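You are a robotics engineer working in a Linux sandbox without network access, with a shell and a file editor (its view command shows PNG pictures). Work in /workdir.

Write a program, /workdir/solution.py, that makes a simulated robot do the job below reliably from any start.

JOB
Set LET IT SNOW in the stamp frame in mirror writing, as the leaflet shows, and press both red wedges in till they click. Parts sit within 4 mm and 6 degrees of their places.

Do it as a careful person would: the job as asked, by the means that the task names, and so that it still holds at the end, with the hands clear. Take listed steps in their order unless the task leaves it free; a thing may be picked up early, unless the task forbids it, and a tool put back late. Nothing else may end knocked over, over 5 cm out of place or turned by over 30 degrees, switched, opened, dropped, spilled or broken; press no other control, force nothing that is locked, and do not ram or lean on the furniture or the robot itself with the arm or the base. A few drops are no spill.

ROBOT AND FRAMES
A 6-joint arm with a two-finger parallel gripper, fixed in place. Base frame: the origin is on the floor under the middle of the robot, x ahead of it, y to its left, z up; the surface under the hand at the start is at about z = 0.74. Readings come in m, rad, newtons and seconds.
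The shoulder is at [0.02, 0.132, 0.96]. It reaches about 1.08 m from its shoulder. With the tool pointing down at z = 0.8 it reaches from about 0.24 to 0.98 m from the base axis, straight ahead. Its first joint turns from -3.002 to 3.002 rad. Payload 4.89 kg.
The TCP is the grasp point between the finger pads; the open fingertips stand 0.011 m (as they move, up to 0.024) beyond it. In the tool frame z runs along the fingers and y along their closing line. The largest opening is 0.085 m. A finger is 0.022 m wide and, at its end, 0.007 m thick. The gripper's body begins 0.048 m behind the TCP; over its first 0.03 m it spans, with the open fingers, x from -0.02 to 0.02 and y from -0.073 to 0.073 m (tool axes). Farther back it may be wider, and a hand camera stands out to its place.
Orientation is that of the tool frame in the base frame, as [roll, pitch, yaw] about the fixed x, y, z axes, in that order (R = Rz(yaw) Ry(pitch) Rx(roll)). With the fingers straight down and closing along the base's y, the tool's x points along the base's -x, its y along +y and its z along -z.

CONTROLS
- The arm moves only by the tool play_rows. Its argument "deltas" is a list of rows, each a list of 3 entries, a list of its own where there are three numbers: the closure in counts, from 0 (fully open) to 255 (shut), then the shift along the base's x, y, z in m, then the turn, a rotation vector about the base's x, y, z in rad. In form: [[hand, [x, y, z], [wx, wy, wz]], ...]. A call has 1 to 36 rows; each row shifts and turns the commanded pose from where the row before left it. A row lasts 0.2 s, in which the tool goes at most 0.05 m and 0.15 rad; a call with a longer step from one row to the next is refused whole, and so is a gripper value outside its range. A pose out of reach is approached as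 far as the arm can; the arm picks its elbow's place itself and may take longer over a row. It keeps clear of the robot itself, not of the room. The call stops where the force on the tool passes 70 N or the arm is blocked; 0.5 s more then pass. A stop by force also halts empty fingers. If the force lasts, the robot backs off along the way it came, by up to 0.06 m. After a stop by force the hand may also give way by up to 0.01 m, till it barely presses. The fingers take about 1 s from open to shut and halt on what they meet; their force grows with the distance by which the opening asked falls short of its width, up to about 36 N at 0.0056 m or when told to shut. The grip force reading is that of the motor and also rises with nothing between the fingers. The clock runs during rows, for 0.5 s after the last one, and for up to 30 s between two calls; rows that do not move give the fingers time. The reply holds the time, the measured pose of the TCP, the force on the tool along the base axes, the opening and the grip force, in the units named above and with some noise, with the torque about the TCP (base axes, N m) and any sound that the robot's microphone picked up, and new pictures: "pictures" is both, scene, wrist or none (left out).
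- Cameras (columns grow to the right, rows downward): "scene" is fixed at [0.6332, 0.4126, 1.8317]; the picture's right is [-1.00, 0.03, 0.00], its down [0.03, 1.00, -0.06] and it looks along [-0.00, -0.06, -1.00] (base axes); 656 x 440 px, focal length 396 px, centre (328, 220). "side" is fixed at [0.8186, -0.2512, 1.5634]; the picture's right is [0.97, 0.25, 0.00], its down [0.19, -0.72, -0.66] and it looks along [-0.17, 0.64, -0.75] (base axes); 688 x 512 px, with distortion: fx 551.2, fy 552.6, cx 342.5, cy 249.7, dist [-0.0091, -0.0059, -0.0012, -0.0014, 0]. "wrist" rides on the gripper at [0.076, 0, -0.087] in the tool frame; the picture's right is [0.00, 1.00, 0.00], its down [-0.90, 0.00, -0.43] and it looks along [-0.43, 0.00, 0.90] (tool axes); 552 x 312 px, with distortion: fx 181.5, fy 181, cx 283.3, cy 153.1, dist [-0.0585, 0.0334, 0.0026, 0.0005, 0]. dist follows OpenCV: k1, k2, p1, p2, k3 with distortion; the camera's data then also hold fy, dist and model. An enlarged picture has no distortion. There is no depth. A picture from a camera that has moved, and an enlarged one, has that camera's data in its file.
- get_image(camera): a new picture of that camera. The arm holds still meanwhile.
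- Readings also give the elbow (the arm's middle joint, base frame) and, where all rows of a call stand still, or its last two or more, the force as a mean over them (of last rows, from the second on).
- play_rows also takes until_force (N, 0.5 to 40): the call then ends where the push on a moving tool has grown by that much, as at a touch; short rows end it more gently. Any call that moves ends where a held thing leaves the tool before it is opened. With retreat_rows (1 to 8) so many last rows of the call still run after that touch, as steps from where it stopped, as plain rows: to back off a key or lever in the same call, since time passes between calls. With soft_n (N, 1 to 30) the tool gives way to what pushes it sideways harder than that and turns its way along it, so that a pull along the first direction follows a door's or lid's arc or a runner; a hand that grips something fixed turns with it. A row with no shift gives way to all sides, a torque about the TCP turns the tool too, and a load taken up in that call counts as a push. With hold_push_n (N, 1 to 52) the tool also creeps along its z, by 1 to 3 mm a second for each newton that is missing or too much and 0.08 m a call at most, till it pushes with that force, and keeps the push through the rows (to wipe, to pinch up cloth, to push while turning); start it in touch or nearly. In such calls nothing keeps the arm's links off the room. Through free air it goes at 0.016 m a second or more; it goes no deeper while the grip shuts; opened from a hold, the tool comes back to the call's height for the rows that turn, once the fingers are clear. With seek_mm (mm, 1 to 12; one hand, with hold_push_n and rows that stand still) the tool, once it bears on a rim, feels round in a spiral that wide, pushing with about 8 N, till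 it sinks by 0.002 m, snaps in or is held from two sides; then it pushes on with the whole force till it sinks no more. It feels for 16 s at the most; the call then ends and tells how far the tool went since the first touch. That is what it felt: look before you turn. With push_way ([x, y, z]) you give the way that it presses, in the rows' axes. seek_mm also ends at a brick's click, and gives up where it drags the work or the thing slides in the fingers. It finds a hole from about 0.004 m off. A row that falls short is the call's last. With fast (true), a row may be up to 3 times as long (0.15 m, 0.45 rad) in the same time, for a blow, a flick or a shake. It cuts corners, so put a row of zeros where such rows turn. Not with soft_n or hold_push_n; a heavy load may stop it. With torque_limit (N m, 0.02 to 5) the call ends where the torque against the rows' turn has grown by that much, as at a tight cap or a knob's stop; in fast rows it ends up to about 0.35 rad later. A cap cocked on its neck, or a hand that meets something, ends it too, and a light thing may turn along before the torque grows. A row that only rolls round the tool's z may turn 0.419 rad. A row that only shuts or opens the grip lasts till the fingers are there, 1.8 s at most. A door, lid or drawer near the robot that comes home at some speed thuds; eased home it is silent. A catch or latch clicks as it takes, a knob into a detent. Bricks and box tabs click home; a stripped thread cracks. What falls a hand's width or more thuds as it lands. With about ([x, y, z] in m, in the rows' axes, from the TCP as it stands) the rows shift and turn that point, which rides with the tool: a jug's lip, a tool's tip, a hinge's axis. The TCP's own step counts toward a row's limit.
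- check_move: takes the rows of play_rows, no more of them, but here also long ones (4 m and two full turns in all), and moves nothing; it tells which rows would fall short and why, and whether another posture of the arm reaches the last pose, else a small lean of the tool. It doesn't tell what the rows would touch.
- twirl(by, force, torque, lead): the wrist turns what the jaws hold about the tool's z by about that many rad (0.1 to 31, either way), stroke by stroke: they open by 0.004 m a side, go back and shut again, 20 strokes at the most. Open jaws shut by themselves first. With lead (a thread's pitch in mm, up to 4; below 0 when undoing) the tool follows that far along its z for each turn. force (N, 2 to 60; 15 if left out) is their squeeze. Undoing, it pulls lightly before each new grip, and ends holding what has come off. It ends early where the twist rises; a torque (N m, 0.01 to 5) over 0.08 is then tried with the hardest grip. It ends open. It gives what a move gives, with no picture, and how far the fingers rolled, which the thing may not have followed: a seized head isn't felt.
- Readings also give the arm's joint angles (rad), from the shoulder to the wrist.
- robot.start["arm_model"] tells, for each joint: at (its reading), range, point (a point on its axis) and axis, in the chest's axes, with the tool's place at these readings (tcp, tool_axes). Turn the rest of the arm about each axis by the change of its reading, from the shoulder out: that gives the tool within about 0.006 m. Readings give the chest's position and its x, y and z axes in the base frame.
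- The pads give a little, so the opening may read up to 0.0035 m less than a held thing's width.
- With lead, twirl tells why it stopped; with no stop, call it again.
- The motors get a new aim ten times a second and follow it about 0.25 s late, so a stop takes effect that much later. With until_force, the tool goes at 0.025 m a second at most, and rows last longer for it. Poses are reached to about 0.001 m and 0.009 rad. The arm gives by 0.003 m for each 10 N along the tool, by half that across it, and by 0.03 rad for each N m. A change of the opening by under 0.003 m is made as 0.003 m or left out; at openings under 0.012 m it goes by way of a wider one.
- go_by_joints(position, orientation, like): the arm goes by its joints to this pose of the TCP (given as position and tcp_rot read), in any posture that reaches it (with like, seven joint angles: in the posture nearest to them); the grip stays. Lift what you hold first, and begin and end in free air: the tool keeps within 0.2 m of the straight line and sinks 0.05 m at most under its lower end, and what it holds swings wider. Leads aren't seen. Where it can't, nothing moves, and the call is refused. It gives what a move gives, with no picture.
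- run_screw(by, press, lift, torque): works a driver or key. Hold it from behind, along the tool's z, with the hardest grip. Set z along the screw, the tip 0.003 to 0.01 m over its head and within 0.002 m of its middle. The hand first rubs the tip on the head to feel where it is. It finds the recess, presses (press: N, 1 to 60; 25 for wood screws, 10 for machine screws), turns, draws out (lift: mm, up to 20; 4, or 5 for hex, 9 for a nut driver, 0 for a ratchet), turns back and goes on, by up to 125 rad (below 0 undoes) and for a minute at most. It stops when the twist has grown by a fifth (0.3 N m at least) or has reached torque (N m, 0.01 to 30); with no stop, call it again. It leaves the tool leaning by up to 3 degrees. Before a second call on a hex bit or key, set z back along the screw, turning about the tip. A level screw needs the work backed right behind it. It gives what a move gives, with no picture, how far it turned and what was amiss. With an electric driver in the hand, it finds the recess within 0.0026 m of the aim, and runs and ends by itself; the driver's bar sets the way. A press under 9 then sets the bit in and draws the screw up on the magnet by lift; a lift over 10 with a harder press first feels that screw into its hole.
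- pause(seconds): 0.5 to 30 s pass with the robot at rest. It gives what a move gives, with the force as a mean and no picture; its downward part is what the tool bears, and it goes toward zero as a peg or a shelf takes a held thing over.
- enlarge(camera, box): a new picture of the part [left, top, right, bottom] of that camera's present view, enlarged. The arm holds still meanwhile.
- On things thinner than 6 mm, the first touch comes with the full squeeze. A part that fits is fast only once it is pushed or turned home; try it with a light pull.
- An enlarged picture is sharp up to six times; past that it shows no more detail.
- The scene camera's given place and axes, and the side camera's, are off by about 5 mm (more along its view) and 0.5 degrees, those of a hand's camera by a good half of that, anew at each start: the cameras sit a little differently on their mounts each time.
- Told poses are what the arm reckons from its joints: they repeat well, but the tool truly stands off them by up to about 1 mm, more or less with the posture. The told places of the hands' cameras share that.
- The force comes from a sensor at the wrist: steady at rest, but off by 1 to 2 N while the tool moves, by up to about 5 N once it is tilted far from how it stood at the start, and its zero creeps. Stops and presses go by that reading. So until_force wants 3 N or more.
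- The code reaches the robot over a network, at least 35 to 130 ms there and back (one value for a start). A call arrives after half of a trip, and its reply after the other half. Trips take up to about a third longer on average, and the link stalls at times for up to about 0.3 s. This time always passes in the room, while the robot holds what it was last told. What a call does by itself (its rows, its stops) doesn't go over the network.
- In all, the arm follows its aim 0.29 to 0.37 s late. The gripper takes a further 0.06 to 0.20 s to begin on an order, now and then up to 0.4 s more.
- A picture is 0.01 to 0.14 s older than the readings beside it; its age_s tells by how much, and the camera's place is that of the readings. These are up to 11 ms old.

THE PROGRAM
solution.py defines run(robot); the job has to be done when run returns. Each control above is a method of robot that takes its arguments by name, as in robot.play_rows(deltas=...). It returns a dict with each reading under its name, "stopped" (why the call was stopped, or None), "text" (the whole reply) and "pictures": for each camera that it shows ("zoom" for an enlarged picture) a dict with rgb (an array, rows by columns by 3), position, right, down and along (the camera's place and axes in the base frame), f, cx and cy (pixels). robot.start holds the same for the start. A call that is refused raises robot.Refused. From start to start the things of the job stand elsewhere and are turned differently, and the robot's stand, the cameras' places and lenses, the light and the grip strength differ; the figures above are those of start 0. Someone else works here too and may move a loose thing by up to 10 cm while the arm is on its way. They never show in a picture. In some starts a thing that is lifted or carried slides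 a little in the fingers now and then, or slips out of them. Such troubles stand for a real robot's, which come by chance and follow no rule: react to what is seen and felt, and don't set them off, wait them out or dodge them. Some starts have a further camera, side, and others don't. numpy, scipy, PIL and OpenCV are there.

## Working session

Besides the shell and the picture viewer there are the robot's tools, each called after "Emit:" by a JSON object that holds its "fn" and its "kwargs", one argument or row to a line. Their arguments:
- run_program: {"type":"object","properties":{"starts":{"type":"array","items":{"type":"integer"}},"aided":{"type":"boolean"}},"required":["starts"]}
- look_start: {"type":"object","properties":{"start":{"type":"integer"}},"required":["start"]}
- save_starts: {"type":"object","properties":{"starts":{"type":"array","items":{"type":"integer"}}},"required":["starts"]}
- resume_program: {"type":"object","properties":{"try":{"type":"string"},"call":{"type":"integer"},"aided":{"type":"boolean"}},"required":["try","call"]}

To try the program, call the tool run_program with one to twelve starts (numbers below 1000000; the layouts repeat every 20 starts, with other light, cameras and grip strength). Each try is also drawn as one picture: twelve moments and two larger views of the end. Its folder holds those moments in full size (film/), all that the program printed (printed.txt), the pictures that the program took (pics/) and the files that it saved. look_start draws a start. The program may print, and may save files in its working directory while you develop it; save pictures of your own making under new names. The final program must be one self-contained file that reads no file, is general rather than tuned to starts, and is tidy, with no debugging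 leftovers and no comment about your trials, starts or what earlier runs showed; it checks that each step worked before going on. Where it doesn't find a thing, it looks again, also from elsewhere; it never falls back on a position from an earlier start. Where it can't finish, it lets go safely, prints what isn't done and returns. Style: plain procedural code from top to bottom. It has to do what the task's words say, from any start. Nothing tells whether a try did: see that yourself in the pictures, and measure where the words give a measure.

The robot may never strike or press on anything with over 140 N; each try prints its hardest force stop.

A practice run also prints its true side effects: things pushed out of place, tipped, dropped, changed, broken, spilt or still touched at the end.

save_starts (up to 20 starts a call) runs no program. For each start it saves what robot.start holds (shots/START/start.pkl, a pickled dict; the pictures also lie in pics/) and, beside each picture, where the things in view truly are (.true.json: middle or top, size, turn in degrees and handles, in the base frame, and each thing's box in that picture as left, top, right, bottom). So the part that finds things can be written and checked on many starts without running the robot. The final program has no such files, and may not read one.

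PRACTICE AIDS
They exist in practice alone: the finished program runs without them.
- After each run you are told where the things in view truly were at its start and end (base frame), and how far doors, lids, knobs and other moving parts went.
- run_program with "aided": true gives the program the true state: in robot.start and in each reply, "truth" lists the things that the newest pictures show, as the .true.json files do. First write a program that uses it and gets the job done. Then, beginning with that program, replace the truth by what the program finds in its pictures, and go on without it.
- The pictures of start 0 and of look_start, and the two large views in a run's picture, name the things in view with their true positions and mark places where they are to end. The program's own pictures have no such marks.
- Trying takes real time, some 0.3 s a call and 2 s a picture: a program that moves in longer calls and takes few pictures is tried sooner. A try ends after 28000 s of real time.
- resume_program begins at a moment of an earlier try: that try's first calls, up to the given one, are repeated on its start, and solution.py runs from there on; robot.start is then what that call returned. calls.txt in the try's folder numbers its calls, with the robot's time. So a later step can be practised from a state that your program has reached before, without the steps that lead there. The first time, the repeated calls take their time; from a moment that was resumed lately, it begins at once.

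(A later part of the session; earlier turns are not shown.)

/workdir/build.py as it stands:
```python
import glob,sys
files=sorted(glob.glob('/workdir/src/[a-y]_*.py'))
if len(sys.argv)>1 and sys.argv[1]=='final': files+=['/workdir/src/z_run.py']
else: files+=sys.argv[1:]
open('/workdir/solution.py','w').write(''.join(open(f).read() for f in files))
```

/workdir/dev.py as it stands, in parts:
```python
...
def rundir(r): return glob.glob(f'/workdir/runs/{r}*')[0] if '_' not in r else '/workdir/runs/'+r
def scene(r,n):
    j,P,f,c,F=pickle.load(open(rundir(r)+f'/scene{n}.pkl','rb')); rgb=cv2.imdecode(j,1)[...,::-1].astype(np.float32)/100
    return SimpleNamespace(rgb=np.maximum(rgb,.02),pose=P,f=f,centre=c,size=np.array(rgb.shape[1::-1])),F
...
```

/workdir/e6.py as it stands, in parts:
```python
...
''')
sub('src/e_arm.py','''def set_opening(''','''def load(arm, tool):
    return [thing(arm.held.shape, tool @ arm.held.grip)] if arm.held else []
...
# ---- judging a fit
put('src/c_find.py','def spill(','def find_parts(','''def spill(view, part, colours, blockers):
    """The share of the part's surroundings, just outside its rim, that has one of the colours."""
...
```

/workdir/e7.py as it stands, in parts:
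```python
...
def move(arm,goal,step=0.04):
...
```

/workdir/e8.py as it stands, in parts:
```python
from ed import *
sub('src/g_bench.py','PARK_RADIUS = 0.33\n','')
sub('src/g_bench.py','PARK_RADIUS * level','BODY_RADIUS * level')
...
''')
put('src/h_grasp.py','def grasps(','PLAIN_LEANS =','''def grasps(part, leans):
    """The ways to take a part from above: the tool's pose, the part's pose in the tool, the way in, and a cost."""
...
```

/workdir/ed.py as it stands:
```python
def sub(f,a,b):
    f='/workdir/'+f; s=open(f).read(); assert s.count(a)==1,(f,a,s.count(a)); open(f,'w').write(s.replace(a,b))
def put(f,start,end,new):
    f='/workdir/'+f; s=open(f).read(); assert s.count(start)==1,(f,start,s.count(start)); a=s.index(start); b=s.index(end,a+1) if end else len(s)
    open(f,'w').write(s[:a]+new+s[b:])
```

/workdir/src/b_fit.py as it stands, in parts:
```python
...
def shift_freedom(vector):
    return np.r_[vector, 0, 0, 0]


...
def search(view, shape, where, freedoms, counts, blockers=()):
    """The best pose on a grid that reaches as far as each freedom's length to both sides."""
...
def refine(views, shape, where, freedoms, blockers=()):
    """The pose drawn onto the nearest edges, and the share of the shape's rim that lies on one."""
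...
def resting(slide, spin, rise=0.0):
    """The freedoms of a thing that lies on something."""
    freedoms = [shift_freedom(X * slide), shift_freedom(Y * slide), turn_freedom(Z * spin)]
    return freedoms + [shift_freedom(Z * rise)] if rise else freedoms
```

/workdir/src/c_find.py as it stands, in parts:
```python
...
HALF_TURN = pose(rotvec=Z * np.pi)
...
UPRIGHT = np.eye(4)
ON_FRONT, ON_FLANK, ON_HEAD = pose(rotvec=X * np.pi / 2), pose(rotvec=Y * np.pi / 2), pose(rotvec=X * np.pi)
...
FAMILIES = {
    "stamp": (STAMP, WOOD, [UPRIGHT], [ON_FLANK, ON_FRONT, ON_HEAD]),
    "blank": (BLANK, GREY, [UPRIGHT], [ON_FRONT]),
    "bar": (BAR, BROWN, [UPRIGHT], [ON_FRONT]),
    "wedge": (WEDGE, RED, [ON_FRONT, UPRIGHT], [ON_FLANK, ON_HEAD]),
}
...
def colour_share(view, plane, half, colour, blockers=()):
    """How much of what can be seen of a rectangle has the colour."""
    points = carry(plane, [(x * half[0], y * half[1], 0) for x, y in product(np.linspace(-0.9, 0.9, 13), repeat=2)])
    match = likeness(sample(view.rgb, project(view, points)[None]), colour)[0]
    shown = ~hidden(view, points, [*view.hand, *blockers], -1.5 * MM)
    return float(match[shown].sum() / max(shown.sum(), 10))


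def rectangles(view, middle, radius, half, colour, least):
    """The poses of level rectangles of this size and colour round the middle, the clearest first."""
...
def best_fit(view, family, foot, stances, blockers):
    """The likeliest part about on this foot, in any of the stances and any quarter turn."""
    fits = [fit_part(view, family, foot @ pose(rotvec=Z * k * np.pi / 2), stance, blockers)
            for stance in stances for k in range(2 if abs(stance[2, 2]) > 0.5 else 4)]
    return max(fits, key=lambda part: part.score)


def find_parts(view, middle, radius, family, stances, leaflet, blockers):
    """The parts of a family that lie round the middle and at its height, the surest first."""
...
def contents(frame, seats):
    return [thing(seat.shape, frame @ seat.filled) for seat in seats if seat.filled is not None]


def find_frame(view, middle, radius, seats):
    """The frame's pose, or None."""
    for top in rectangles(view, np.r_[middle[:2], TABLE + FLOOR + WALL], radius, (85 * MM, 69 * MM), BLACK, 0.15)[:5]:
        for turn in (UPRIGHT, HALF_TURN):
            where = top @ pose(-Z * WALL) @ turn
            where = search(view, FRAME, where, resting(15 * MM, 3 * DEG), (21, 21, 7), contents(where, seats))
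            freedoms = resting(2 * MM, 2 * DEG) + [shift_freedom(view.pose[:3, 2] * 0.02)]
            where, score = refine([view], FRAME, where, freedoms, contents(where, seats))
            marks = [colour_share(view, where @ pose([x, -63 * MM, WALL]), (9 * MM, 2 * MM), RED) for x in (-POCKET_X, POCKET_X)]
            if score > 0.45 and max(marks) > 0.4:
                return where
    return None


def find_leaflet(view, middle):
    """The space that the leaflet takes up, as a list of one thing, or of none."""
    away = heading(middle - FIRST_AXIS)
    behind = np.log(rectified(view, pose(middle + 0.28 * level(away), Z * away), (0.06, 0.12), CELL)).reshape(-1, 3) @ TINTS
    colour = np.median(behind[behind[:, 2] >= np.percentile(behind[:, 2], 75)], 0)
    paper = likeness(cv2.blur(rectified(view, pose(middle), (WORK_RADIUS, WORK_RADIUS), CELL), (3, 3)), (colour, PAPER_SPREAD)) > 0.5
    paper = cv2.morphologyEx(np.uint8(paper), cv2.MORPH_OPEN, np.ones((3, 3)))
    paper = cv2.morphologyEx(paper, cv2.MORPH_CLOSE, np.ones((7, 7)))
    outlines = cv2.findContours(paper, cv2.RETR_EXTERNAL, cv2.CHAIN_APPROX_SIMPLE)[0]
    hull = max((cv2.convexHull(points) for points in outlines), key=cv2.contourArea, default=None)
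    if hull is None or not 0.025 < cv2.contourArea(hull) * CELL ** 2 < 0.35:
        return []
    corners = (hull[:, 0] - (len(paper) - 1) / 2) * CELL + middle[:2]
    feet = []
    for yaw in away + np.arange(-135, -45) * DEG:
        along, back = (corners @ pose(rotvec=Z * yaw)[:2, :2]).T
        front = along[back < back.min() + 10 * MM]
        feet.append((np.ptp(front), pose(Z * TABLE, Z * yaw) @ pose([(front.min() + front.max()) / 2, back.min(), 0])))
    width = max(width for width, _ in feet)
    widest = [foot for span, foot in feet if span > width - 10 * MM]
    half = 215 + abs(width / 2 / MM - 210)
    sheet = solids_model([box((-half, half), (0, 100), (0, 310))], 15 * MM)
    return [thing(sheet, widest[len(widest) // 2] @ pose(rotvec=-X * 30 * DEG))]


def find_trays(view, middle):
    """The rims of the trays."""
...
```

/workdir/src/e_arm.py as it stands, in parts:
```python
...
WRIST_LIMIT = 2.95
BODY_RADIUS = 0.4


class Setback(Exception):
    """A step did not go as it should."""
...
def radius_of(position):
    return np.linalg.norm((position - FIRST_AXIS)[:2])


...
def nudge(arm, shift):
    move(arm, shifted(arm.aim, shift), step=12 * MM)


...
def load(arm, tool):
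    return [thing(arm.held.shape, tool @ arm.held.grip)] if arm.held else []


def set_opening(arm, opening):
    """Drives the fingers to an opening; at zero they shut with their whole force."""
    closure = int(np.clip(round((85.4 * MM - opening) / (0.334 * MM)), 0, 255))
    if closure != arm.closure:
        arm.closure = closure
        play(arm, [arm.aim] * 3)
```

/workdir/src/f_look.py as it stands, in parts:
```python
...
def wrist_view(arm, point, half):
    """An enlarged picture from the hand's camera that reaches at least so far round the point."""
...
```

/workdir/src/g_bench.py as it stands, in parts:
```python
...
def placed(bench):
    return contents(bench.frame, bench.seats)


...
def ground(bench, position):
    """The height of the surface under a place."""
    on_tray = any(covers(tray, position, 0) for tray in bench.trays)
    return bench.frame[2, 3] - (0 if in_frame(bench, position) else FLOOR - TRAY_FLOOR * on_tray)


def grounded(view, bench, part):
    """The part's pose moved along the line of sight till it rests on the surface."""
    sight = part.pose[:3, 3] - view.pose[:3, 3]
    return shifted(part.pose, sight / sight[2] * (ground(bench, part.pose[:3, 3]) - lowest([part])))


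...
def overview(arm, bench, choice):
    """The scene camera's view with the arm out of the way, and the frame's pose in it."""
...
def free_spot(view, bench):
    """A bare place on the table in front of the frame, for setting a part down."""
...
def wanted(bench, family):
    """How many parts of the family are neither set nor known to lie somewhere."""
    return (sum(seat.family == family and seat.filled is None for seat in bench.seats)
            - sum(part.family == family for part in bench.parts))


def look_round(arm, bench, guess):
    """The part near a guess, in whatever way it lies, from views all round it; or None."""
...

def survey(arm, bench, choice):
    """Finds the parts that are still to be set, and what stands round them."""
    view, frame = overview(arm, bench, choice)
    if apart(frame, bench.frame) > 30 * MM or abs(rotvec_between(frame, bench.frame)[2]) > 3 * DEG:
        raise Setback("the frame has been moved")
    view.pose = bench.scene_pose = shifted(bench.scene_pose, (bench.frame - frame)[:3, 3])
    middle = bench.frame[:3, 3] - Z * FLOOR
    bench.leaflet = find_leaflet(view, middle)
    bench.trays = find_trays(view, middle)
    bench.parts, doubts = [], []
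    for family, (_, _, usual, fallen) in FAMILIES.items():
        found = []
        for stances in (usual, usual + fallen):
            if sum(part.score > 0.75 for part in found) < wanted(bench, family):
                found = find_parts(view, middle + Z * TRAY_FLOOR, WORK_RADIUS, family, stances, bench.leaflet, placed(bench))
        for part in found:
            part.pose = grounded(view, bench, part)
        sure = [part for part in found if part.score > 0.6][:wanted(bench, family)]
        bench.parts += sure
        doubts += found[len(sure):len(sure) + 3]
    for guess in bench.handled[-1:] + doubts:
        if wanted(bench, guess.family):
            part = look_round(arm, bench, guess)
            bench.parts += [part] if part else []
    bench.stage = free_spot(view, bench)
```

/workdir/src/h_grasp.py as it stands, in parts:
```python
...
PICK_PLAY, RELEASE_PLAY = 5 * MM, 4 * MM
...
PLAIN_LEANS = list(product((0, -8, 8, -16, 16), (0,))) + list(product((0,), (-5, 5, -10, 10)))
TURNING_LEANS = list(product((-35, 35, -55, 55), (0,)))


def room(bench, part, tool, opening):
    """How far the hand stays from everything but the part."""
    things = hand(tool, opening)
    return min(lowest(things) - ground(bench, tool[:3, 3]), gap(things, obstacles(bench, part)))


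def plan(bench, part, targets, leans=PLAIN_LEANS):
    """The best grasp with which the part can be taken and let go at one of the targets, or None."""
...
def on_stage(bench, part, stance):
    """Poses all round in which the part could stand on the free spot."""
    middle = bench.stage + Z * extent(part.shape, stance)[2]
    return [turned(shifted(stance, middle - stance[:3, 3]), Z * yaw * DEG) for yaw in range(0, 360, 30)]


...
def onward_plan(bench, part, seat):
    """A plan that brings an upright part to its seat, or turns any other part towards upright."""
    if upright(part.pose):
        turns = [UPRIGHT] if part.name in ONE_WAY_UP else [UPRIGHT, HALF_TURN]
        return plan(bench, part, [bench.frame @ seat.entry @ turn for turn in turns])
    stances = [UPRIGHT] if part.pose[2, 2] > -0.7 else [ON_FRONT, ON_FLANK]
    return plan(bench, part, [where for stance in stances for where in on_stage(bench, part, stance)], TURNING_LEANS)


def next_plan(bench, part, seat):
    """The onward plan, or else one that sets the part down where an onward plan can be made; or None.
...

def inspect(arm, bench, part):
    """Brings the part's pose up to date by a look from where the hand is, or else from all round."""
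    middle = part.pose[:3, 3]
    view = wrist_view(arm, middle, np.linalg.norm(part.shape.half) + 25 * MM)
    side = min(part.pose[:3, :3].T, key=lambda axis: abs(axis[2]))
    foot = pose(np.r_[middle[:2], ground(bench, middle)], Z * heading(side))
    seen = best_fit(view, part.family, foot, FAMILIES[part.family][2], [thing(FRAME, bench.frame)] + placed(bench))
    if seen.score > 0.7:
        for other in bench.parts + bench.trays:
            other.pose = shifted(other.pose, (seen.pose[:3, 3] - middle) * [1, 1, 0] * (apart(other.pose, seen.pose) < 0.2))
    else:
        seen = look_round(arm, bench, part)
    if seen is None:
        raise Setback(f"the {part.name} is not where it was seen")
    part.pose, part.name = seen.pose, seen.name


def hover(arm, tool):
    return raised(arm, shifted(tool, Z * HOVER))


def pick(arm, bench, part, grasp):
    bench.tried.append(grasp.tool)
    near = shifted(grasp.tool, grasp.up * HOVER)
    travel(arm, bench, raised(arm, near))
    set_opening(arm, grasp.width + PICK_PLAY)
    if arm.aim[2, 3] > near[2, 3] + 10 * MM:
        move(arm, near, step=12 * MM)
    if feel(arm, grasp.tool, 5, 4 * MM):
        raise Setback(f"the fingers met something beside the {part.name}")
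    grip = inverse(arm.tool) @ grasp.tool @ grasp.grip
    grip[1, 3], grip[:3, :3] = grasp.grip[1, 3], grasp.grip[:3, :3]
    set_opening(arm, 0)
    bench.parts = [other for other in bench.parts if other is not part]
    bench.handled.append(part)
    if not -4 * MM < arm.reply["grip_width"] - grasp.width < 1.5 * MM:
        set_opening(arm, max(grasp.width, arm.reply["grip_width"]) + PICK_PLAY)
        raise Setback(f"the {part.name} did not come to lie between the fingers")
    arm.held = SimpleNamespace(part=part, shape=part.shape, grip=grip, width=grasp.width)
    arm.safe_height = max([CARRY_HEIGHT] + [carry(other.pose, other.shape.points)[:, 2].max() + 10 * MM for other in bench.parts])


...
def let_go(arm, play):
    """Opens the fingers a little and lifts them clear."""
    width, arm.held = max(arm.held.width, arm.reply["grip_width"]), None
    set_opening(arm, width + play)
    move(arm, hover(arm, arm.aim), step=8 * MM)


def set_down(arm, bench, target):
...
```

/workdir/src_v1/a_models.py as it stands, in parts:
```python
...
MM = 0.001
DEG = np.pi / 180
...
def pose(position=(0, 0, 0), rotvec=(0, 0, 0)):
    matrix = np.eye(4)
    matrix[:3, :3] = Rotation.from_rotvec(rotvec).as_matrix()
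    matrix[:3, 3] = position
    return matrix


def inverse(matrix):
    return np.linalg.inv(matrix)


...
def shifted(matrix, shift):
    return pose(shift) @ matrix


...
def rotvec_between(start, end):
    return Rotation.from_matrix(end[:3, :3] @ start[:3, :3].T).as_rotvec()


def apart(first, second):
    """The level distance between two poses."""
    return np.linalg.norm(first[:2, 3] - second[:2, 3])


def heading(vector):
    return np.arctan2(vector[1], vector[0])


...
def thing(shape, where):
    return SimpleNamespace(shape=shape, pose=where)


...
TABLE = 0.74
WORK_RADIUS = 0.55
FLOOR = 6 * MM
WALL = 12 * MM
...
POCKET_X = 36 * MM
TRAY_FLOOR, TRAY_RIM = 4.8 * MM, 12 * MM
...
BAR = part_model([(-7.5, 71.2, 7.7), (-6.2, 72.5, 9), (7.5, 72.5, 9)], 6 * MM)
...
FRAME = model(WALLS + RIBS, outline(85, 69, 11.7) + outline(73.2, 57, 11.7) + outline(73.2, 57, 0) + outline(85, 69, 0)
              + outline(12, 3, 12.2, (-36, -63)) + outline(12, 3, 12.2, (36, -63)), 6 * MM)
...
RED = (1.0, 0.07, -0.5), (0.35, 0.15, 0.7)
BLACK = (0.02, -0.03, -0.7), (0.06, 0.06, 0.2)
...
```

```bash
cd /workdir && cat show.py dev.py | head -70
```

```text
exec(open('/workdir/dev.py').read())
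import sys
V=views(sys.argv[1]); ns=[int(a) for a in sys.argv[2:]]
save([draw(V[n].rgb,V[n].view,[(V[n].shape,V[n].where,'%d %s'%(n,V[n].tag))]) for n in ns],cols=min(3,len(ns)))
import pickle,glob,json,time
for f in sorted(glob.glob('/workdir/src/[a-y]_*.py')): exec(compile(open(f).read(),f,'exec'))
def toolT(p): T=pose(p[0]); T[:3,:3]=p[1]; return T
def draw(rgb,view,items,scale=1):
    im=cv2.resize(rgb,None,fx=scale,fy=scale,interpolation=cv2.INTER_CUBIC) if scale!=1 else rgb.copy()
    im=np.ascontiguousarray(im)
    for shape,where,label in items:
        e=edge_profiles(view,shape,where,1*MM,())
        if e is None: continue
        for p in e.pixels: cv2.circle(im,tuple(((p*scale-.5)*16).astype(int)),14,(0,255,255),-1,cv2.LINE_AA,4)
        if label: cv2.putText(im,label,tuple((e.pixels.min(0)*scale).astype(int)),0,0.5,(255,255,0),1,cv2.LINE_AA)
    return im
def save(ims,f='/workdir/pics/a.png',cols=3):
    h=max(i.shape[0] for i in ims);w=max(i.shape[1] for i in ims);rows=-(-len(ims)//cols)
    W=np.zeros((h*rows,w*cols,3),np.uint8)
    for j,i in enumerate(ims): W[(j//cols)*h:(j//cols)*h+i.shape[0],(j%cols)*w:(j%cols)*w+i.shape[1]]=i
    cv2.imwrite(f,W[...,::-1])
np.set_printoptions(precision=3,suppress=True,linewidth=160)
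def survey(s):
    whole,P,truth,tool=pickle.load(open(f'/workdir/data/survey{s}.pkl','rb'))
    T=json.load(open(f'/workdir/shots/{s}/pics/000_scene.true.json'))['things']
    return whole,make_view(whole,P),T
def rundir(r): return glob.glob(f'/workdir/runs/{r}*')[0] if '_' not in r else '/workdir/runs/'+r
def scene(r,n):
    j,P,f,c,F=pickle.load(open(rundir(r)+f'/scene{n}.pkl','rb')); rgb=cv2.imdecode(j,1)[...,::-1].astype(np.float32)/100
    return SimpleNamespace(rgb=np.maximum(rgb,.02),pose=P,f=f,centre=c,size=np.array(rgb.shape[1::-1])),F
def views(r):
    out={}
    for tag,n,pic,P,shape,where,tool,w,col,*more in pickle.load(open(rundir(r)+'/views.pkl','rb')):
        pic=dict(pic,rgb=np.ascontiguousarray(cv2.imdecode(pic['rgb'],1)[...,::-1]))
        out[n]=SimpleNamespace(tag=tag,rgb=pic['rgb'],view=make_view(pic,P,col),shape=globals()[shape],where=where,tool=tool,w=w,more=more); out[n].view.hand=[gripper(tool,w)]
    return out
```

```bash
cd /workdir && ls runs/024_start41/*.pkl | tr '\n' ' ' | sed 's#runs/024_start41/##g'; grep -E "survey|STRAY|!!" runs/024_start41/trace.txt | cut -c1-200 | sed -n 1,45p; cat runs/02[2-4]_*/trace.txt | grep -E "^ *[0-9.]+  (plan|picked)" | awk '/plan/{for(i=1;i<=NF;i++) if($i=="w") w=$(i+1)} /picked/{printf "%s %.0f\n", w, ($4-w)*2}' | sort -n | uniq -c
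```

```text
scene1.pkl scene10.pkl scene11.pkl scene12.pkl scene13.pkl scene14.pkl scene15.pkl scene16.pkl scene17.pkl scene18.pkl scene2.pkl scene3.pkl scene4.pkl scene5.pkl scene6.pkl scene7.pkl scene8.pkl scene9.pkl state1.pkl state2.pkl state3.pkl state4.pkl state5.pkl state6.pkl state7.pkl stray1.pkl stray10.pkl stray11.pkl stray12.pkl stray13.pkl stray14.pkl stray15.pkl stray16.pkl stray17.pkl stray18.pkl stray19.pkl stray2.pkl stray20.pkl stray3.pkl stray4.pkl stray5.pkl stray6.pkl stray7.pkl stray8.pkl stray9.pkl views.pkl   73.9  STRAY1 3.2s stamp N 0.95 [522.5 161.4 757.5 | -0.2 0.2 -106.1] vs letter n stamp d=[-0.5  0.4 -1.5] yaw -0.1
  73.9 survey sno:1.00 L:1.00 T:0.99 T:0.99 W:0.99 S:0.97 I:0.96 O:0.96 E:0.90 sno:0.80 bla:0.95 bar:0.95 bar:0.92 wed:0.99 wed:0.81 N:0.95 trays 2 leaflet 1 stage [ 450.6 -184.   739.9]
 224.3 !! fill Setback let fall #46
 238.8 survey sno:1.00 T:0.99 W:0.99 N:0.98 S:0.96 O:0.96 sno:0.79 sta:0.71 bar:0.95 bar:0.93 wed:0.99 wed:0.80 trays 2 leaflet 1 stage [ 450.5 -184.   739.9]
 267.1  STRAY2 3.2s stamp stamp 0.55 [607.7 -160.8 760.9 | -90.5 -0.1 116.4] vs letter i stamp d=[ 0.7  0.2 -0.1] yaw 0.4
 290.1 !! play Setback the stamp slipped out of the fingers #71
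 332.9  STRAY3 3.0s stamp L 0.33 [468.0 -149.0 774.4 | 67.4 -12.6 -116.6] vs letter i stamp d=[ 4.   1.  20.4] yaw 4.4
 351.4  STRAY4 3.1s stamp snowflake 0.16 [525.6 -323.7 782.4 | -71.8 10.1 92.8] vs snowflake stamp d=[ 5.6  2.3 23.4] yaw 0.8
 369.3  STRAY5 2.9s stamp stamp 0.07 [151.7 -242.3 781.2 | 170.0 0.2 179.7] vs letter i stamp d=[-312.3  -92.3   27.2] yaw -59.3
 375.8 !! move Setback the arm did not get where it was sent (None) #100
 417.6  STRAY6 3.0s stamp L 0.30 [467.8 -149.0 774.6 | 67.2 -12.0 -116.8] vs letter i stamp d=[ 3.8  1.  20.6] yaw 4.2
 438.3  STRAY7 3.2s stamp N 0.98 [522.7 161.5 757.5 | -0.1 0.1 -106.0] vs letter n stamp d=[-0.3  0.5 -1.5] yaw -0.0
 438.3 survey sno:1.00 T:0.99 W:0.99 S:0.96 O:0.95 I:0.81 sno:0.79 bar:0.95 bar:0.93 wed:1.00 wed:0.79 N:0.98 trays 2 leaflet 1 stage [486.  -69.7 739.9]
 464.1 !! fill Setback let fall #132
 478.8 survey sno:1.00 T:0.99 W:0.99 N:0.98 S:0.96 I:0.96 O:0.95 sno:0.82 bar:0.95 bar:0.94 wed:0.99 wed:0.80 trays 2 leaflet 1 stage [ 450.2 -183.9  739.9]
 514.5 survey sno:1.00 T:0.99 W:0.99 N:0.97 S:0.96 O:0.95 I:0.88 sno:0.79 bar:0.95 bar:0.93 wed:0.99 wed:0.82 trays 2 leaflet 1 stage [485.7 -69.2 739.9]
 745.2 !! fill Setback let fall #193
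 787.4  STRAY8 2.7s stamp O 0.90 [588.6 -209.8 766.4 | 60.1 8.0 -72.2] vs letter o stamp d=[ 0.6  0.2 -1.6] yaw -0.2
 805.6  STRAY9 2.9s stamp W 0.25 [619.9 -207.9 782.1 | 57.7 -34.9 137.4] vs letter s stamp d=[-4.1 -0.9 22.1] yaw 19.4
 823.3  STRAY10 2.8s stamp stamp 0.09 [147.1 -241.3 773.4 | -139.0 -57.0 144.5] vs letter o stamp d=[-440.9  -31.3    5.4] yaw 36.5
 845.0  STRAY11 2.9s stamp stamp 0.29 [616.8 -204.8 780.7 | 110.3 -17.5 -74.4] vs letter s stamp d=[-7.2  2.2 20.7] yaw -12.4
 863.2  STRAY12 2.1s wedge wedge 0.28 [697.0 -504.3 764.2 | 158.2 20.0 82.6] vs spacing bar d=[ -2.  -51.3  12.2] yaw -7.4
 881.2  STRAY13 2.1s wedge wedge 0.36 [609.7 -191.9 782.2 | -150.1 56.0 61.4] vs letter n stamp d=[-2.3 -6.9 22.2] yaw -56.6
 898.7  STRAY14 2.1s wedge wedge 0.16 [696.4 -401.7 766.1 | -173.7 -48.3 -95.3] vs spacing bar d=[-2.6 51.3 14.1] yaw -5.3
 898.7 survey bar:0.94 wed:0.80 O:0.90 trays 2 leaflet 1 stage [ 450.1 -184.   739.9]
 918.5  STRAY15 3.0s stamp O 0.81 [588.4 -209.9 766.7 | 59.6 8.0 -72.1] vs letter o stamp d=[ 0.4  0.1 -1.3] yaw -0.1
 984.0  STRAY16 3.0s stamp stamp 0.16 [447.8 -193.0 779.9 | 115.7 5.8 -30.5] vs letter o stamp d=[ -2.2 -10.   24.9] yaw 89.5
1001.5  STRAY17 2.9s stamp stamp 0.08 [151.5 -237.8 782.1 | -89.9 70.4 -90.3] vs letter o stamp d=[-298.5  -54.8   27.1] yaw 29.7
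1023.4  STRAY18 3.0s stamp L 0.31 [620.8 -209.6 778.7 | -60.2 2.7 -60.6] vs letter s stamp d=[-3.2 -2.6 18.7] yaw 1.4
1037.5 !! move Setback the arm did not get where it was sent (None) #257
1049.6 survey sno:1.00 W:0.99 sta:0.74 bar:0.94 wed:1.00 wed:0.80 trays 2 leaflet 1 stage [485.7 -69.2 739.9]
1081.7  STRAY19 3.0s stamp O 0.79 [450.6 -183.8 754.2 | 90.5 0.1 -120.3] vs letter o stamp d=[ 0.6 -0.8 -0.8] yaw -0.3
1104.4 !! fill Setback let fall #292
1119.0 survey sno:1.00 W:0.99 sta:0.77 bar:0.93 wed:0.99 wed:0.82 trays 2 leaflet 1 stage [ 450.3 -184.1  739.9]
1150.2  STRAY20 3.0s stamp stamp 0.74 [484.2 -88.9 754.6 | 90.9 0.2 27.5] vs letter o stamp d=[-0.8  1.1 -0.4] yaw 0.5
      1 15 0
      2 16 -0
     21 16 -1
      9 16 0
      9 18 -0
      1 18 -7
     39 18 0
     20 24 -0
     33 24 0
    316 30 0
      9 36 -0
     46 36 0
```

```bash
cd /workdir && python3 - <<'E'
from ed import *
put('src/g_bench.py','def survey(arm, bench, choice):',None,'''def spot_parts(arm, bench, choice):
    """Adds what the scene camera shows to the known things, and gives the doubtful finds."""
    view, frame = overview(arm, bench, choice)
    if apart(frame, bench.frame) > 30 * MM or abs(rotvec_between(frame, bench.frame)[2]) > 3 * DEG:
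        raise Setback("the frame has been moved")
    view.pose = bench.scene_pose = shifted(bench.scene_pose, (bench.frame - frame)[:3, 3])
    middle = bench.frame[:3, 3] - Z * FLOOR
    bench.leaflet = find_leaflet(view, middle)
    bench.trays = max(bench.trays, find_trays(view, middle), key=len)
    doubts = []
    for family, (_, _, usual, fallen) in FAMILIES.items():
        found, known = [], placed(bench) + bench.parts
        for stances in (usual, usual + fallen):
            if sum(part.score > 0.75 for part in found) < wanted(bench, family):
                found = find_parts(view, middle + Z * TRAY_FLOOR, WORK_RADIUS, family, stances, bench.leaflet, known)
                found = [part for part in found if radius_of(part.pose[:3, 3]) > NEAREST_RADIUS]
        for part in found:
            part.pose = grounded(view, bench, part)
        sure = [part for part in found if part.score > 0.6][:wanted(bench, family)]
        bench.parts += sure
        doubts += found[len(sure):]
    bench.stage = free_spot(view, bench)
    return doubts


def survey(arm, bench, choice):
    """Finds the parts that are still to be set: from above with the arm here and there, then from close by."""
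    bench.parts, bench.trays = [], []
    doubts = spot_parts(arm, bench, choice)
    for other in (choice + 1, choice + 2):
        if any(wanted(bench, family) for family in FAMILIES):
            doubts = spot_parts(arm, bench, other) + doubts
    doubts = sorted((part for part in doubts if wanted(bench, part.family)), key=lambda part: -part.score)
    for guess in bench.handled[-1:] + doubts[:4]:
        if wanted(bench, guess.family):
            part = look_round(arm, bench, guess)
            bench.parts += [part] if part else []
''')
sub('src/e_arm.py','BODY_RADIUS = 0.4\n','BODY_RADIUS, NEAREST_RADIUS = 0.4, 0.3\n')
put('src/c_find.py','def find_frame(','def find_leaflet','''def fit_frame(view, where, seats):
    """How red the frame's marks are about at this pose, how well its edges fit, and the pose that fits best."""
    where = search(view, FRAME, where, resting(15 * MM, 3 * DEG), (21, 21, 7), contents(where, seats))
    freedoms = resting(2 * MM, 2 * DEG) + [shift_freedom(view.pose[:3, 2] * 0.02)]
    where, score = refine([view], FRAME, where, freedoms, contents(where, seats))
    marks = [colour_share(view, where @ pose([x, -63 * MM, WALL]), (9 * MM, 2 * MM), RED) for x in (-POCKET_X, POCKET_X)]
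    return np.mean(marks), score, where


def find_frame(view, middle, radius, seats):
    """The frame's pose, or None."""
    for top in rectangles(view, np.r_[middle[:2], TABLE + FLOOR + WALL], radius, (85 * MM, 69 * MM), BLACK, 0.15)[:5]:
        fits = [fit_frame(view, top @ pose(-Z * WALL) @ turn, seats) for turn in (UPRIGHT, HALF_TURN)]
        marks, score, where = max(fits, key=lambda fit: fit[0] * fit[1])
        if score > 0.45 and marks > 0.25:
            return where
    return None


''')
sub('src/h_grasp.py','if not -4 * MM < arm.reply["grip_width"] - grasp.width < 1.5 * MM:','if abs(arm.reply["grip_width"] - grasp.width) > 2 * MM:')
E
python3 - <<'E'
exec(open('/workdir/dev.py').read())
for r in ['024_start57','024_start41','024_start59']:
    n=len(glob.glob(rundir(r)+'/scene*.pkl'))
    for k in range(2,min(n,20)+1,2):
        v,F=scene(r,k); v.hand=[]
        if F is None: continue
        top=rectangles(v,np.r_[F[:2,3],TABLE+FLOOR+WALL],0.4,(85*MM,69*MM),BLACK,0.15)[0]
        fits=[fit_frame(v,top@pose(-Z*WALL)@t,[]) for t in (UPRIGHT,HALF_TURN)]
        print(r,k,[('%.2f %.2f %d'%(f[0],f[1],heading(f[2][:3,0])/DEG)) for f in fits])
E
```

```text
024_start57 2 ['0.25 0.88 135', '1.00 0.93 -44']
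024_start57 4 ['0.25 0.83 135', '1.00 0.86 -44']
024_start57 6 ['0.26 0.84 135', '1.00 0.85 -44']
024_start57 8 ['0.26 0.79 135', '1.00 0.81 -44']
024_start57 10 ['0.25 0.77 135', '1.00 0.79 -44']
024_start57 12 ['0.26 0.79 135', '1.00 0.80 -44']
024_start57 14 ['0.26 0.77 135', '1.00 0.79 -44']
024_start57 16 ['0.25 0.77 135', '1.00 0.78 -44']
024_start57 18 ['0.25 0.76 135', '1.00 0.77 -44']
024_start57 20 ['0.26 0.77 135', '1.00 0.79 -44']
024_start41 2 ['0.25 0.89 117', '1.00 0.93 -62']
024_start41 4 ['0.26 0.81 117', '1.00 0.84 -62']
024_start41 6 ['0.25 0.79 117', '1.00 0.83 -62']
024_start41 8 ['0.26 0.79 117', '1.00 0.83 -62']
024_start41 10 ['0.26 0.80 117', '1.00 0.83 -62']
024_start41 12 ['0.25 0.71 117', '1.00 0.77 -62']
024_start41 14 ['0.24 0.72 117', '1.00 0.76 -62']
024_start41 16 ['0.27 0.74 117', '1.00 0.78 -62']
024_start41 18 ['0.27 0.75 117', '1.00 0.78 -62']
024_start59 2 ['0.25 0.86 152', '1.00 0.92 -27']
024_start59 4 ['0.24 0.87 152', '1.00 0.89 -27']
024_start59 6 ['0.23 0.81 152', '1.00 0.82 -27']
024_start59 8 ['0.24 0.75 152', '1.00 0.76 -27']
024_start59 10 ['0.23 0.82 152', '1.00 0.82 -27']
024_start59 12 ['0.24 0.82 152', '1.00 0.83 -27']
024_start59 14 ['0.24 0.75 152', '1.00 0.76 -27']
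024_start59 16 ['0.24 0.81 152', '1.00 0.82 -27']
```

```bash
cd /workdir && python3 - <<'E'
from ed import *
sub('src/c_find.py','marks > 0.25','marks > 0.4')
put('src/h_grasp.py','def inspect(','def hover','''def inspect(arm, bench, part):
    """Brings the part's pose up to date by a look from where the hand is, or else from all round."""
    middle, usual = part.pose[:3, 3], FAMILIES[part.family][2]
    view = wrist_view(arm, middle, np.linalg.norm(part.shape.half) + 25 * MM)
    side = min(part.pose[:3, :3].T, key=lambda axis: abs(axis[2]))
    foot = pose(np.r_[middle[:2], ground(bench, middle)], Z * heading(side))
    seen = best_fit(view, part.family, foot, usual, [thing(FRAME, bench.frame)] + placed(bench))
    if seen.score > 0.7 and abs(seen.pose[2, :3] @ part.pose[2, :3]) > 0.6:
        for other in bench.parts + bench.trays:
            other.pose = shifted(other.pose, (seen.pose[:3, 3] - middle) * [1, 1, 0] * (apart(other.pose, seen.pose) < 0.2))
    else:
        seen = look_round(arm, bench, part)
    if seen is None:
        raise Setback(f"the {part.name} is not where it was seen")
    part.pose, part.name = seen.pose, seen.name


''')
sub('src/h_grasp.py','''    stances = [UPRIGHT] if part.pose[2, 2] > -0.7 else [ON_FRONT, ON_FLANK]
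    return plan(''','''    if part.shape is BAR:
        return plan(bench, part, [where for stance in TIPPING for where in on_stage(bench, part, stance)])
    stances = [UPRIGHT] if part.pose[2, 2] > -0.7 else [ON_FRONT, ON_FLANK]
    return plan(''')
sub('src/h_grasp.py','''TURNING_LEANS = list(product((-35, 35, -55, 55), (0,)))
''','''TURNING_LEANS = list(product((-35, 35, -55, 55), (0,)))

# A bar cannot be held by its ends; let go at this tilt, it tips from its side onto its base.
TIPPING = [pose(rotvec=X * side * 44 * DEG) for side in (1, -1)]
''')
sub('src/h_grasp.py','''    set_opening(arm, width + play)
    move(arm, hover(arm, arm.aim), step=8 * MM)''','''    set_opening(arm, width + play)
    if abs(arm.aim[2, 1]) > 0.5:
        nudge(arm, -arm.aim[:3, 2] * 25 * MM)
    move(arm, hover(arm, arm.aim), step=8 * MM)''')
E
cat > t13.py <<'E'
exec(open('/workdir/dev.py').read())
import __main__
bench,a=pickle.load(open('/workdir/runs/024_start57/state5.pkl','rb'))
for s in bench.seats: s.shape=FAMILIES[s.family][0]
for p in bench.parts: p.shape=FAMILIES[p.family][0]
seat=bench.seats[6]; seat.filled=None
for yaw in range(0,360,45):
  for st in (ON_FRONT,):
    part=SimpleNamespace(name='bar',family='bar',shape=BAR,pose=pose([.48,.28,.7485],Z*yaw*DEG)@st)
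    t=time.time(); p=next_plan(bench,part,seat)
    print(yaw,p and (p.cost,p.target[2,:3],(p.target@inverse(p.grip))[:3,2],room(bench,part,p.target@inverse(p.grip),p.width+RELEASE_PLAY)),time.time()-t)
E
python3 t13.py
```

```text
0 (1.0666666666666667, array([0.   , 0.695, 0.719]), array([ 0.36 , -0.623, -0.695]), np.float64(0.00037982539844405583)) 1.270535945892334
45 (1.0666666666666667, array([0.   , 0.695, 0.719]), array([ 0.36 , -0.623, -0.695]), np.float64(0.00037982539844405583)) 1.5189476013183594
90 (1.0666666666666667, array([0.   , 0.695, 0.719]), array([ 0.36 , -0.623, -0.695]), np.float64(0.00037982539844416685)) 1.6386163234710693
135 (1.0666666666666667, array([0.   , 0.695, 0.719]), array([-0.36 ,  0.623, -0.695]), np.float64(0.00037982539844416685)) 1.6139826774597168
180 (1.0666666666666667, array([0.   , 0.695, 0.719]), array([-0.36 ,  0.623, -0.695]), np.float64(0.00037982539844416685)) 1.2196102142333984
225 (1.0666666666666667, array([0.   , 0.695, 0.719]), array([-0.36 ,  0.623, -0.695]), np.float64(0.00037982539844416685)) 1.4701154232025146
270 (1.0666666666666667, array([0.   , 0.695, 0.719]), array([-0.36 ,  0.623, -0.695]), np.float64(0.00037982539844416685)) 1.5581903457641602
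315 (1.0666666666666667, array([0.   , 0.695, 0.719]), array([ 0.36 , -0.623, -0.695]), np.float64(0.00037982539844416685)) 1.5409681797027588
```

```bash
cd /workdir && awk '$0 ~ /52[0-9]\.[0-9]/' runs/024_start57/calls.txt | head -8 | cut -c1-150; cat > pre6.py <<'E'

_ms=make_seats
def make_seats():
    s=_ms()
    for x in s[:6]: x.filled,x.confirmed=x.home,True
    return s
E
python3 build.py src/z_run.py dbg.py pre6.py
```

```text
368 521.3 s play_rows
369 522.6 s play_rows
370 524.1 s play_rows
371 524.2 s get_image
372 524.2 s enlarge
373 524.3 s enlarge
374 524.4 s enlarge
375 524.5 s enlarge
```

Emit:
{"fn": "resume_program", "kwargs": {
  "try": "024_start57",
  "call": 370,
  "aided": true
}}

```text
start 57: the program ran to its end; ended at 524 s after 0 calls; force stops 0; side effects: none; picture: runs/025_start57/film.png
truly, at the start (base frame, m): stamp frame middle [0.571, 0.415, 0.749], turned -45.0 degrees; letter l stamp middle [0.361, 0.523, 0.759], turned 31.0 degrees; letter e stamp middle [0.874, 0.206, 0.759], turned -159.0 degrees; letter t stamp middle [0.444, 0.567, 0.759], turned -80.0 degrees; blank spacer middle [0.783, 0.122, 0.757], turned -112.0 degrees; letter i stamp middle [0.766, 0.239, 0.759], turned 52.0 degrees; letter t stamp middle [0.298, 0.639, 0.759], turned -72.0 degrees; snowflake stamp middle [0.428, 0.641, 0.759], turned 89.0 degrees; letter s stamp middle [0.805, 0.183, 0.759], turned 1.0 degrees; letter n stamp middle [0.444, 0.495, 0.759], turned -48.0 degrees; letter o stamp middle [0.834, 0.243, 0.759], turned -74.0 degrees; letter w stamp middle [0.374, 0.589, 0.759], turned 32.0 degrees; snowflake stamp middle [0.684, 0.285, 0.759], turned -6.0 degrees; spacing bar middle [0.453, 0.677, 0.752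], turned -45.0 degrees; spacing bar middle [0.851, 0.301, 0.752], turned -40.0 degrees; locking wedge middle [0.512, 0.558, 0.753], turned 49.0 degrees
truly, at the end (base frame, m): stamp frame middle [0.571, 0.415, 0.749], turned -45.0 degrees; letter l stamp middle [0.644, 0.401, 0.76], turned -45.0 degrees; letter e stamp middle [0.627, 0.418, 0.76], turned -45.0 degrees; letter t stamp middle [0.609, 0.435, 0.76], turned -45.0 degrees; blank spacer middle [0.592, 0.452, 0.758], turned -45.0 degrees; letter i stamp middle [0.575, 0.469, 0.76], turned -45.0 degrees; letter t stamp middle [0.558, 0.486, 0.76], turned -44.0 degrees; snowflake stamp middle [0.428, 0.641, 0.759], turned 89.0 degrees; letter s stamp middle [0.805, 0.183, 0.759], turned 1.0 degrees; letter n stamp middle [0.444, 0.495, 0.759], turned -48.0 degrees; letter o stamp middle [0.834, 0.243, 0.759], turned -74.0 degrees; letter w stamp middle [0.374, 0.589, 0.759], turned 32.0 degrees; snowflake stamp middle [0.684, 0.285, 0.759], turned -6.0 degrees; spacing bar middle [0.481, 0.28, 0.749], turned -160.0 degrees; spacing bar middle [0.851, 0.301, 0.752], turned -40.0 degrees; locking wedge middle [0.512, 0.558, 0.753], turned 49.0 degrees
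CRASH
```

```bash
cd /workdir && cat runs/025_start57/trace.txt | tail; cat >> pre6.py <<'E'
_run2=run
def run(robot):
    r=robot.get_image(camera="scene"); w=robot.get_image(camera="wrist")
    robot.start["pictures"]={"scene":r["pictures"]["scene"],"wrist":w["pictures"]["wrist"]}
    _run2(robot)
E
python3 build.py src/z_run.py dbg.py pre6.py
```

```text
   0.0 Traceback (most recent call last):
  File "solution.py", line 1610, in run
    try: _run(robot)
         ~~~~^^^^^^^
  File "solution.py", line 1506, in run
    arm.mount = inverse(arm.tool) @ told_pose(pictures["wrist"])
                                              ~~~~~~~~^^^^^^^^^
KeyError: 'wrist'
```

Emit:
{"fn": "resume_program", "kwargs": {
  "try": "024_start57",
  "call": 370,
  "aided": true
}}

```text
start 57: the program ran to its end; ended at 1157 s after 397 calls; force stops 0; side effects: none; picture: runs/026_start57/film.png
truly, at the start (base frame, m): stamp frame middle [0.571, 0.415, 0.749], turned -45.0 degrees; letter l stamp middle [0.361, 0.523, 0.759], turned 31.0 degrees; letter e stamp middle [0.874, 0.206, 0.759], turned -159.0 degrees; letter t stamp middle [0.444, 0.567, 0.759], turned -80.0 degrees; blank spacer middle [0.783, 0.122, 0.757], turned -112.0 degrees; letter i stamp middle [0.766, 0.239, 0.759], turned 52.0 degrees; letter t stamp middle [0.298, 0.639, 0.759], turned -72.0 degrees; snowflake stamp middle [0.428, 0.641, 0.759], turned 89.0 degrees; letter s stamp middle [0.805, 0.183, 0.759], turned 1.0 degrees; letter n stamp middle [0.444, 0.495, 0.759], turned -48.0 degrees; letter o stamp middle [0.834, 0.243, 0.759], turned -74.0 degrees; letter w stamp middle [0.374, 0.589, 0.759], turned 32.0 degrees; snowflake stamp middle [0.684, 0.285, 0.759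], turned -6.0 degrees; spacing bar middle [0.453, 0.677, 0.752], turned -45.0 degrees; spacing bar middle [0.851, 0.301, 0.752], turned -40.0 degrees; locking wedge middle [0.512, 0.558, 0.753], turned 49.0 degrees
truly, at the end (base frame, m): stamp frame middle [0.571, 0.415, 0.749], turned -45.0 degrees; letter l stamp middle [0.644, 0.402, 0.76], turned -45.0 degrees; letter e stamp middle [0.627, 0.418, 0.76], turned -45.0 degrees; letter t stamp middle [0.609, 0.435, 0.76], turned -45.0 degrees; blank spacer middle [0.592, 0.452, 0.758], turned -45.0 degrees; letter i stamp middle [0.575, 0.469, 0.76], turned -45.0 degrees; letter t stamp middle [0.558, 0.486, 0.76], turned -45.0 degrees; snowflake stamp middle [0.524, 0.452, 0.76], turned -45.0 degrees; letter s stamp middle [0.593, 0.384, 0.76], turned -45.0 degrees; letter n stamp middle [0.576, 0.401, 0.76], turned -45.0 degrees; letter o stamp middle [0.559, 0.418, 0.76], turned -45.0 degrees; letter w stamp middle [0.542, 0.435, 0.76], turned -45.0 degrees; snowflake stamp middle [0.61, 0.367, 0.76], turned -45.0 degrees; spacing bar middle [0.584, 0.427, 0.753], turned 135.0 degrees; spacing bar middle [0.549, 0.393, 0.754], turned -45.0 degrees; locking wedge middle [0.562, 0.355, 0.758], turned -45.0 degrees
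LET IT SNOW is set and both wedges have clicked.
```

```bash
cd /workdir && sed -n 6,42p runs/026_start57/trace.txt | cut -c1-220; tail -22 runs/026_start57/trace.txt | cut -c1-260
```

```text
 565.8  frame #17 0.82 d [0.2 -0.5 0.0 | 0.0 0.0 0.1]
 572.9 survey N:0.99 W:0.99 O:0.96 S:0.92 sno:0.91 sno:0.88 bar:0.94 bar:0.83 wed:0.98 wed:0.90 trays 2 leaflet 1 stage [368.7 328.8 739.6]
 587.6  frame #27 0.90 d [-0.4 0.4 0.0 | 0.0 0.0 -0.1]
 587.6 review L#28:0.91 E#29:0.83 T#30:0.86 bl#31:0.98 I#32:0.78 T#33:0.92  []
 587.6 == fill bar [0.0 18.0 7.5 | 0.0 0.0 0.0]
 587.6  plan 0.9s grip [-0.0 0.0 26.1 | -90.0 0.0 180.0] cost 1.1 w 15 room 10.7 wrist -0.0 STAGE
 603.0  STRAY1 3.2s bar bar 0.88 [480.2 281.0 749.4 | -91.2 -0.2 -159.7] vs spacing bar d=[-0.8  1.   0.4] yaw 0.3
 603.0  inspect #37 bar 0.67 [480.2 281.0 749.4 | -91.2 -0.2 -159.7] moved [-0.   0.7  0.8] vs spacing bar d=[-0.8  1.   0.4] yaw 0.3
 603.0  plan 1.0s grip [0.0 0.0 26.1 | 90.0 0.0 0.0] cost 1.1 w 15 room 11.1 wrist -0.0 STAGE
 617.4   feel False short [-0.9  0.6 -0.1] F [-0.1  1.1  0.2] tips [  31.5 -159.1    5.9]
 619.1  picked w 14.7 [0.5, 0.5, 0.1]
 623.4  load #38 0.91 d [-0.7  0.3  4.1] [-0.  -2.8 -0. ] vs spacing bar d=[ 1.6 -0.4 -2.7] yaw 2.1
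 627.8   feel True short [ 0.1 -0.3 -6. ] F [-1.5  0.7  0.2] held [-82.7 -201.9 3.6 | -44.0 0.5 -75.3]
 632.5  plan 0.4s grip [-0.0 0.0 27.6 | -180.0 0.0 0.0] cost 1.8 w 18 room 1.0 wrist -0.6 seat
 649.9  STRAY2 3.0s bar bar 0.86 [376.3 324.6 748.8 | -90.6 -0.0 58.6] vs spacing bar d=[-0.7  0.6 -0.2] yaw 0.6
 649.9  inspect #42 bar 0.54 [376.3 324.6 748.8 | -90.6 -0.0 58.6] moved [ 7.6 -4.2 -2.4] vs spacing bar d=[-0.7  0.6 -0.2] yaw 0.6
 649.9  plan 1.5s grip [0.0 0.0 26.1 | 90.0 0.0 180.0] cost 1.1 w 15 room 10.7 wrist -0.5 STAGE
 664.4   feel False short [-0.2 -0.2  0.4] F [-0.2  0.6  0.1] tips [ -73.9 -200.1    4.8]
 666.1  picked w 14.7 [0.6, 0.5, 0.6]
 670.2  load #43 0.89 d [-0.5  0.   1.8] [-0.  -0.8  0. ] vs spacing bar d=[-1.4  1.1 -0.8] yaw -0.4
 674.5   feel True short [-0.   0.1 -6.9] F [ 1.1 -0.7  1.4] held [-82.5 -202.4 4.6 | -43.8 -0.5 74.6]
 679.0  plan 0.4s grip [-0.0 0.0 27.6 | -180.0 0.0 -180.0] cost 1.8 w 18 room 1.0 wrist 0.0 seat
 684.9  inspect #44 bar 0.71 [375.6 322.6 747.1 | 0.0 0.0 30.4] moved [ 6.9 -6.2 -4.1] vs spacing bar d=[  5.6  -6.4 -50.9] yaw 0.4
 684.9  plan 0.2s grip [-0.0 0.0 21.1 | -180.0 0.0 -180.0] cost 0.7 w 18 room 4.3 wrist -0.0 seat
 692.2   feel False short [0.1 0.4 0.5] F [0.  0.8 0. ] tips [ -73.2 -202.4   -2.1]
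 693.9  picked w 17.9 [0.8, 0.7, 0.4]
 698.6  frame #45 0.80 d [0.5 0.2 0.0 | 0.0 0.0 -0.0]
 698.6  load #46 0.90 d [3.2 0.2 4.8] [ 0.  -0.1  0. ] vs spacing bar d=[-0.3  0.9 -5.8] yaw -0.2
 703.4   feel False short [-0.8 -0.2  0.4] F [ 0.1  1.  -0.3] held [0.7 1.3 7.6 | 0.2 0.2 0.3]
 713.6   feel False short [-0.2 -0.4 -0.6] F [-0.4  0.6  1.3] tips [  0.3 -17.7   8.6]
 717.0   feel True short [-0.3  3.3 -0.7] F [ 0.2 -0.8  2.4] tips [0.4 2.7 8.8]
 721.8  seat bar #47 0.83/0.83 True bar [-0.1 -0.1 0.0 | 0.0 0.0 -0.0] vs spacing bar d=[-0.6  1.   0.1] yaw 0.5
 721.8 == fill snowflake [61.2 -6.0 12.5 | 0.0 0.0 0.0]
 721.8  plan 0.1s grip [0.0 0.0 25.2 | -180.0 0.0 0.0] cost 0.7 w 30 room 7.4 wrist 0.4 seat
 724.0  inspect #48 snowflake 0.98 [683.3 286.4 756.9 | 0.0 0.0 -6.4] moved [0.9 0.8 0. ] vs snowflake stamp d=[-0.7  1.4 -2.1] yaw -0.4
 724.0  plan 0.1s grip [0.0 0.0 25.2 | -180.0 0.0 -180.0] cost 0.7 w 30 room 7.4 wrist 0.3 seat
 729.8   feel False short [-0.4  0.1  0.4] F [-0.2  0.9  0.2] tips [171.5 -12.6  11.9]
1068.3  load #91 0.83 d [-0.6  0.3  1. ] [-0.   0.4  0. ] vs spacing bar d=[-180.9  -64.    44.3] yaw -75.1
1072.4   feel True short [-0.4  0.6 -7.8] F [-0.8  0.6  1.4] held [-82.3 -203.4 5.8 | 0.0 0.1 -75.7]
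1075.9  plan 0.2s grip [0.0 -0.0 29.1 | 180.0 0.0 0.0] cost 1.1 w 16 room 16.7 wrist -0.5 seat
1093.1  STRAY5 2.4s wedge wedge 0.63 [368.5 327.7 751.9 | -1.5 -0.0 -119.9] vs spacing bar d=[-180.5  -65.3   -2.1] yaw -74.9
1093.1  inspect #95 wedge 0.63 [368.5 327.7 751.9 | -1.5 -0.0 -119.9] moved [-0.2 -1.1  0.3] vs spacing bar d=[-180.5  -65.3   -2.1] yaw -74.9
1093.1  plan 0.2s grip [-0.0 -0.0 29.1 | 180.0 0.0 0.0] cost 1.1 w 16 room 16.5 wrist -0.5 seat
1105.2   feel False short [-1.  -1.3  0.5] F [0.3 0.4 0.1] tips [ -80.9 -202.3   10.7]
1106.9  picked w 15.7 [0.6, 0.2, 0.1]
1112.4  frame #96 0.77 d [-0.8 -0.7 0.0 | 0.0 0.0 -0.1]
1112.4  load #97 0.82 d [-0.1  0.1  0.1] [-0.   0.2  0. ] vs letter w stamp d=[-31.7 -29.   39.8] yaw 0.5
1117.4   feel False short [-0.5 -0.1  0.1] F [0.4 0.2 1.7] held [-35.4 -47.9 13.4 | 0.0 0.3 -179.9]
1123.0  seat wedge #98 0.66/0.66 True wedge [0.1 -0.2 0.0 | 0.0 0.0 0.2] vs spacing bar d=[-39.5  13.5   3.6] yaw 0.6
1125.8  frame #99 0.93 d [0.4 0.6 0.0 | 0.0 0.0 0.2]
1125.8 review L#100:1.00 E#101:1.00 T#102:1.00 bl#103:1.00 I#104:1.00 T#105:0.99 ba#106:0.70 sn#107:1.00 S#108:1.00 N#109:1.00 O#110:1.00 W#111:0.92 sn#112:0.99 ba#113:0.87 we#114:0.75 we#115:0.78  []
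1132.5  frame #116 0.85 d [0.4 -0.1 0.0 | 0.0 0.0 -0.1]
1138.0   play False {'heard': 'snap'} stopped in row 20: the force on the tool changed by as much as was asked; the commanded pose now lies on the row's line, as far along as the tool got [0.5614, 0.3552, 0.7936]
1138.0   feel True short [  0.1   0.3 -14.8] F [-0.1  0.6  1.6] tips [ 36.2 -48.8  23.8]
1140.5  frame #117 0.78 d [-0.1 -0.1 0.0 | 0.0 0.0 -0.0]
1146.0   play False {'heard': 'snap'} stopped in row 20: the force on the tool changed by as much as was asked; the commanded pose now lies on the row's line, as far along as the tool got [0.5101, 0.4059, 0.7935]
1146.0   feel True short [ -0.4   0.  -14.7] F [0.6 1.2 1.3] tips [-35.9 -48.5  23.7]
1152.5  frame #118 0.90 d [-0.2 -0.1 0.0 | 0.0 0.0 0.1]
1152.5 review L#119:1.00 E#120:1.00 T#121:1.00 bl#122:0.99 I#123:0.95 T#124:0.99 ba#125:0.68 sn#126:1.00 S#127:0.99 N#128:1.00 O#129:1.00 W#130:0.94 sn#131:0.98 ba#132:0.78 we#133:0.77 we#134:0.69  []
```

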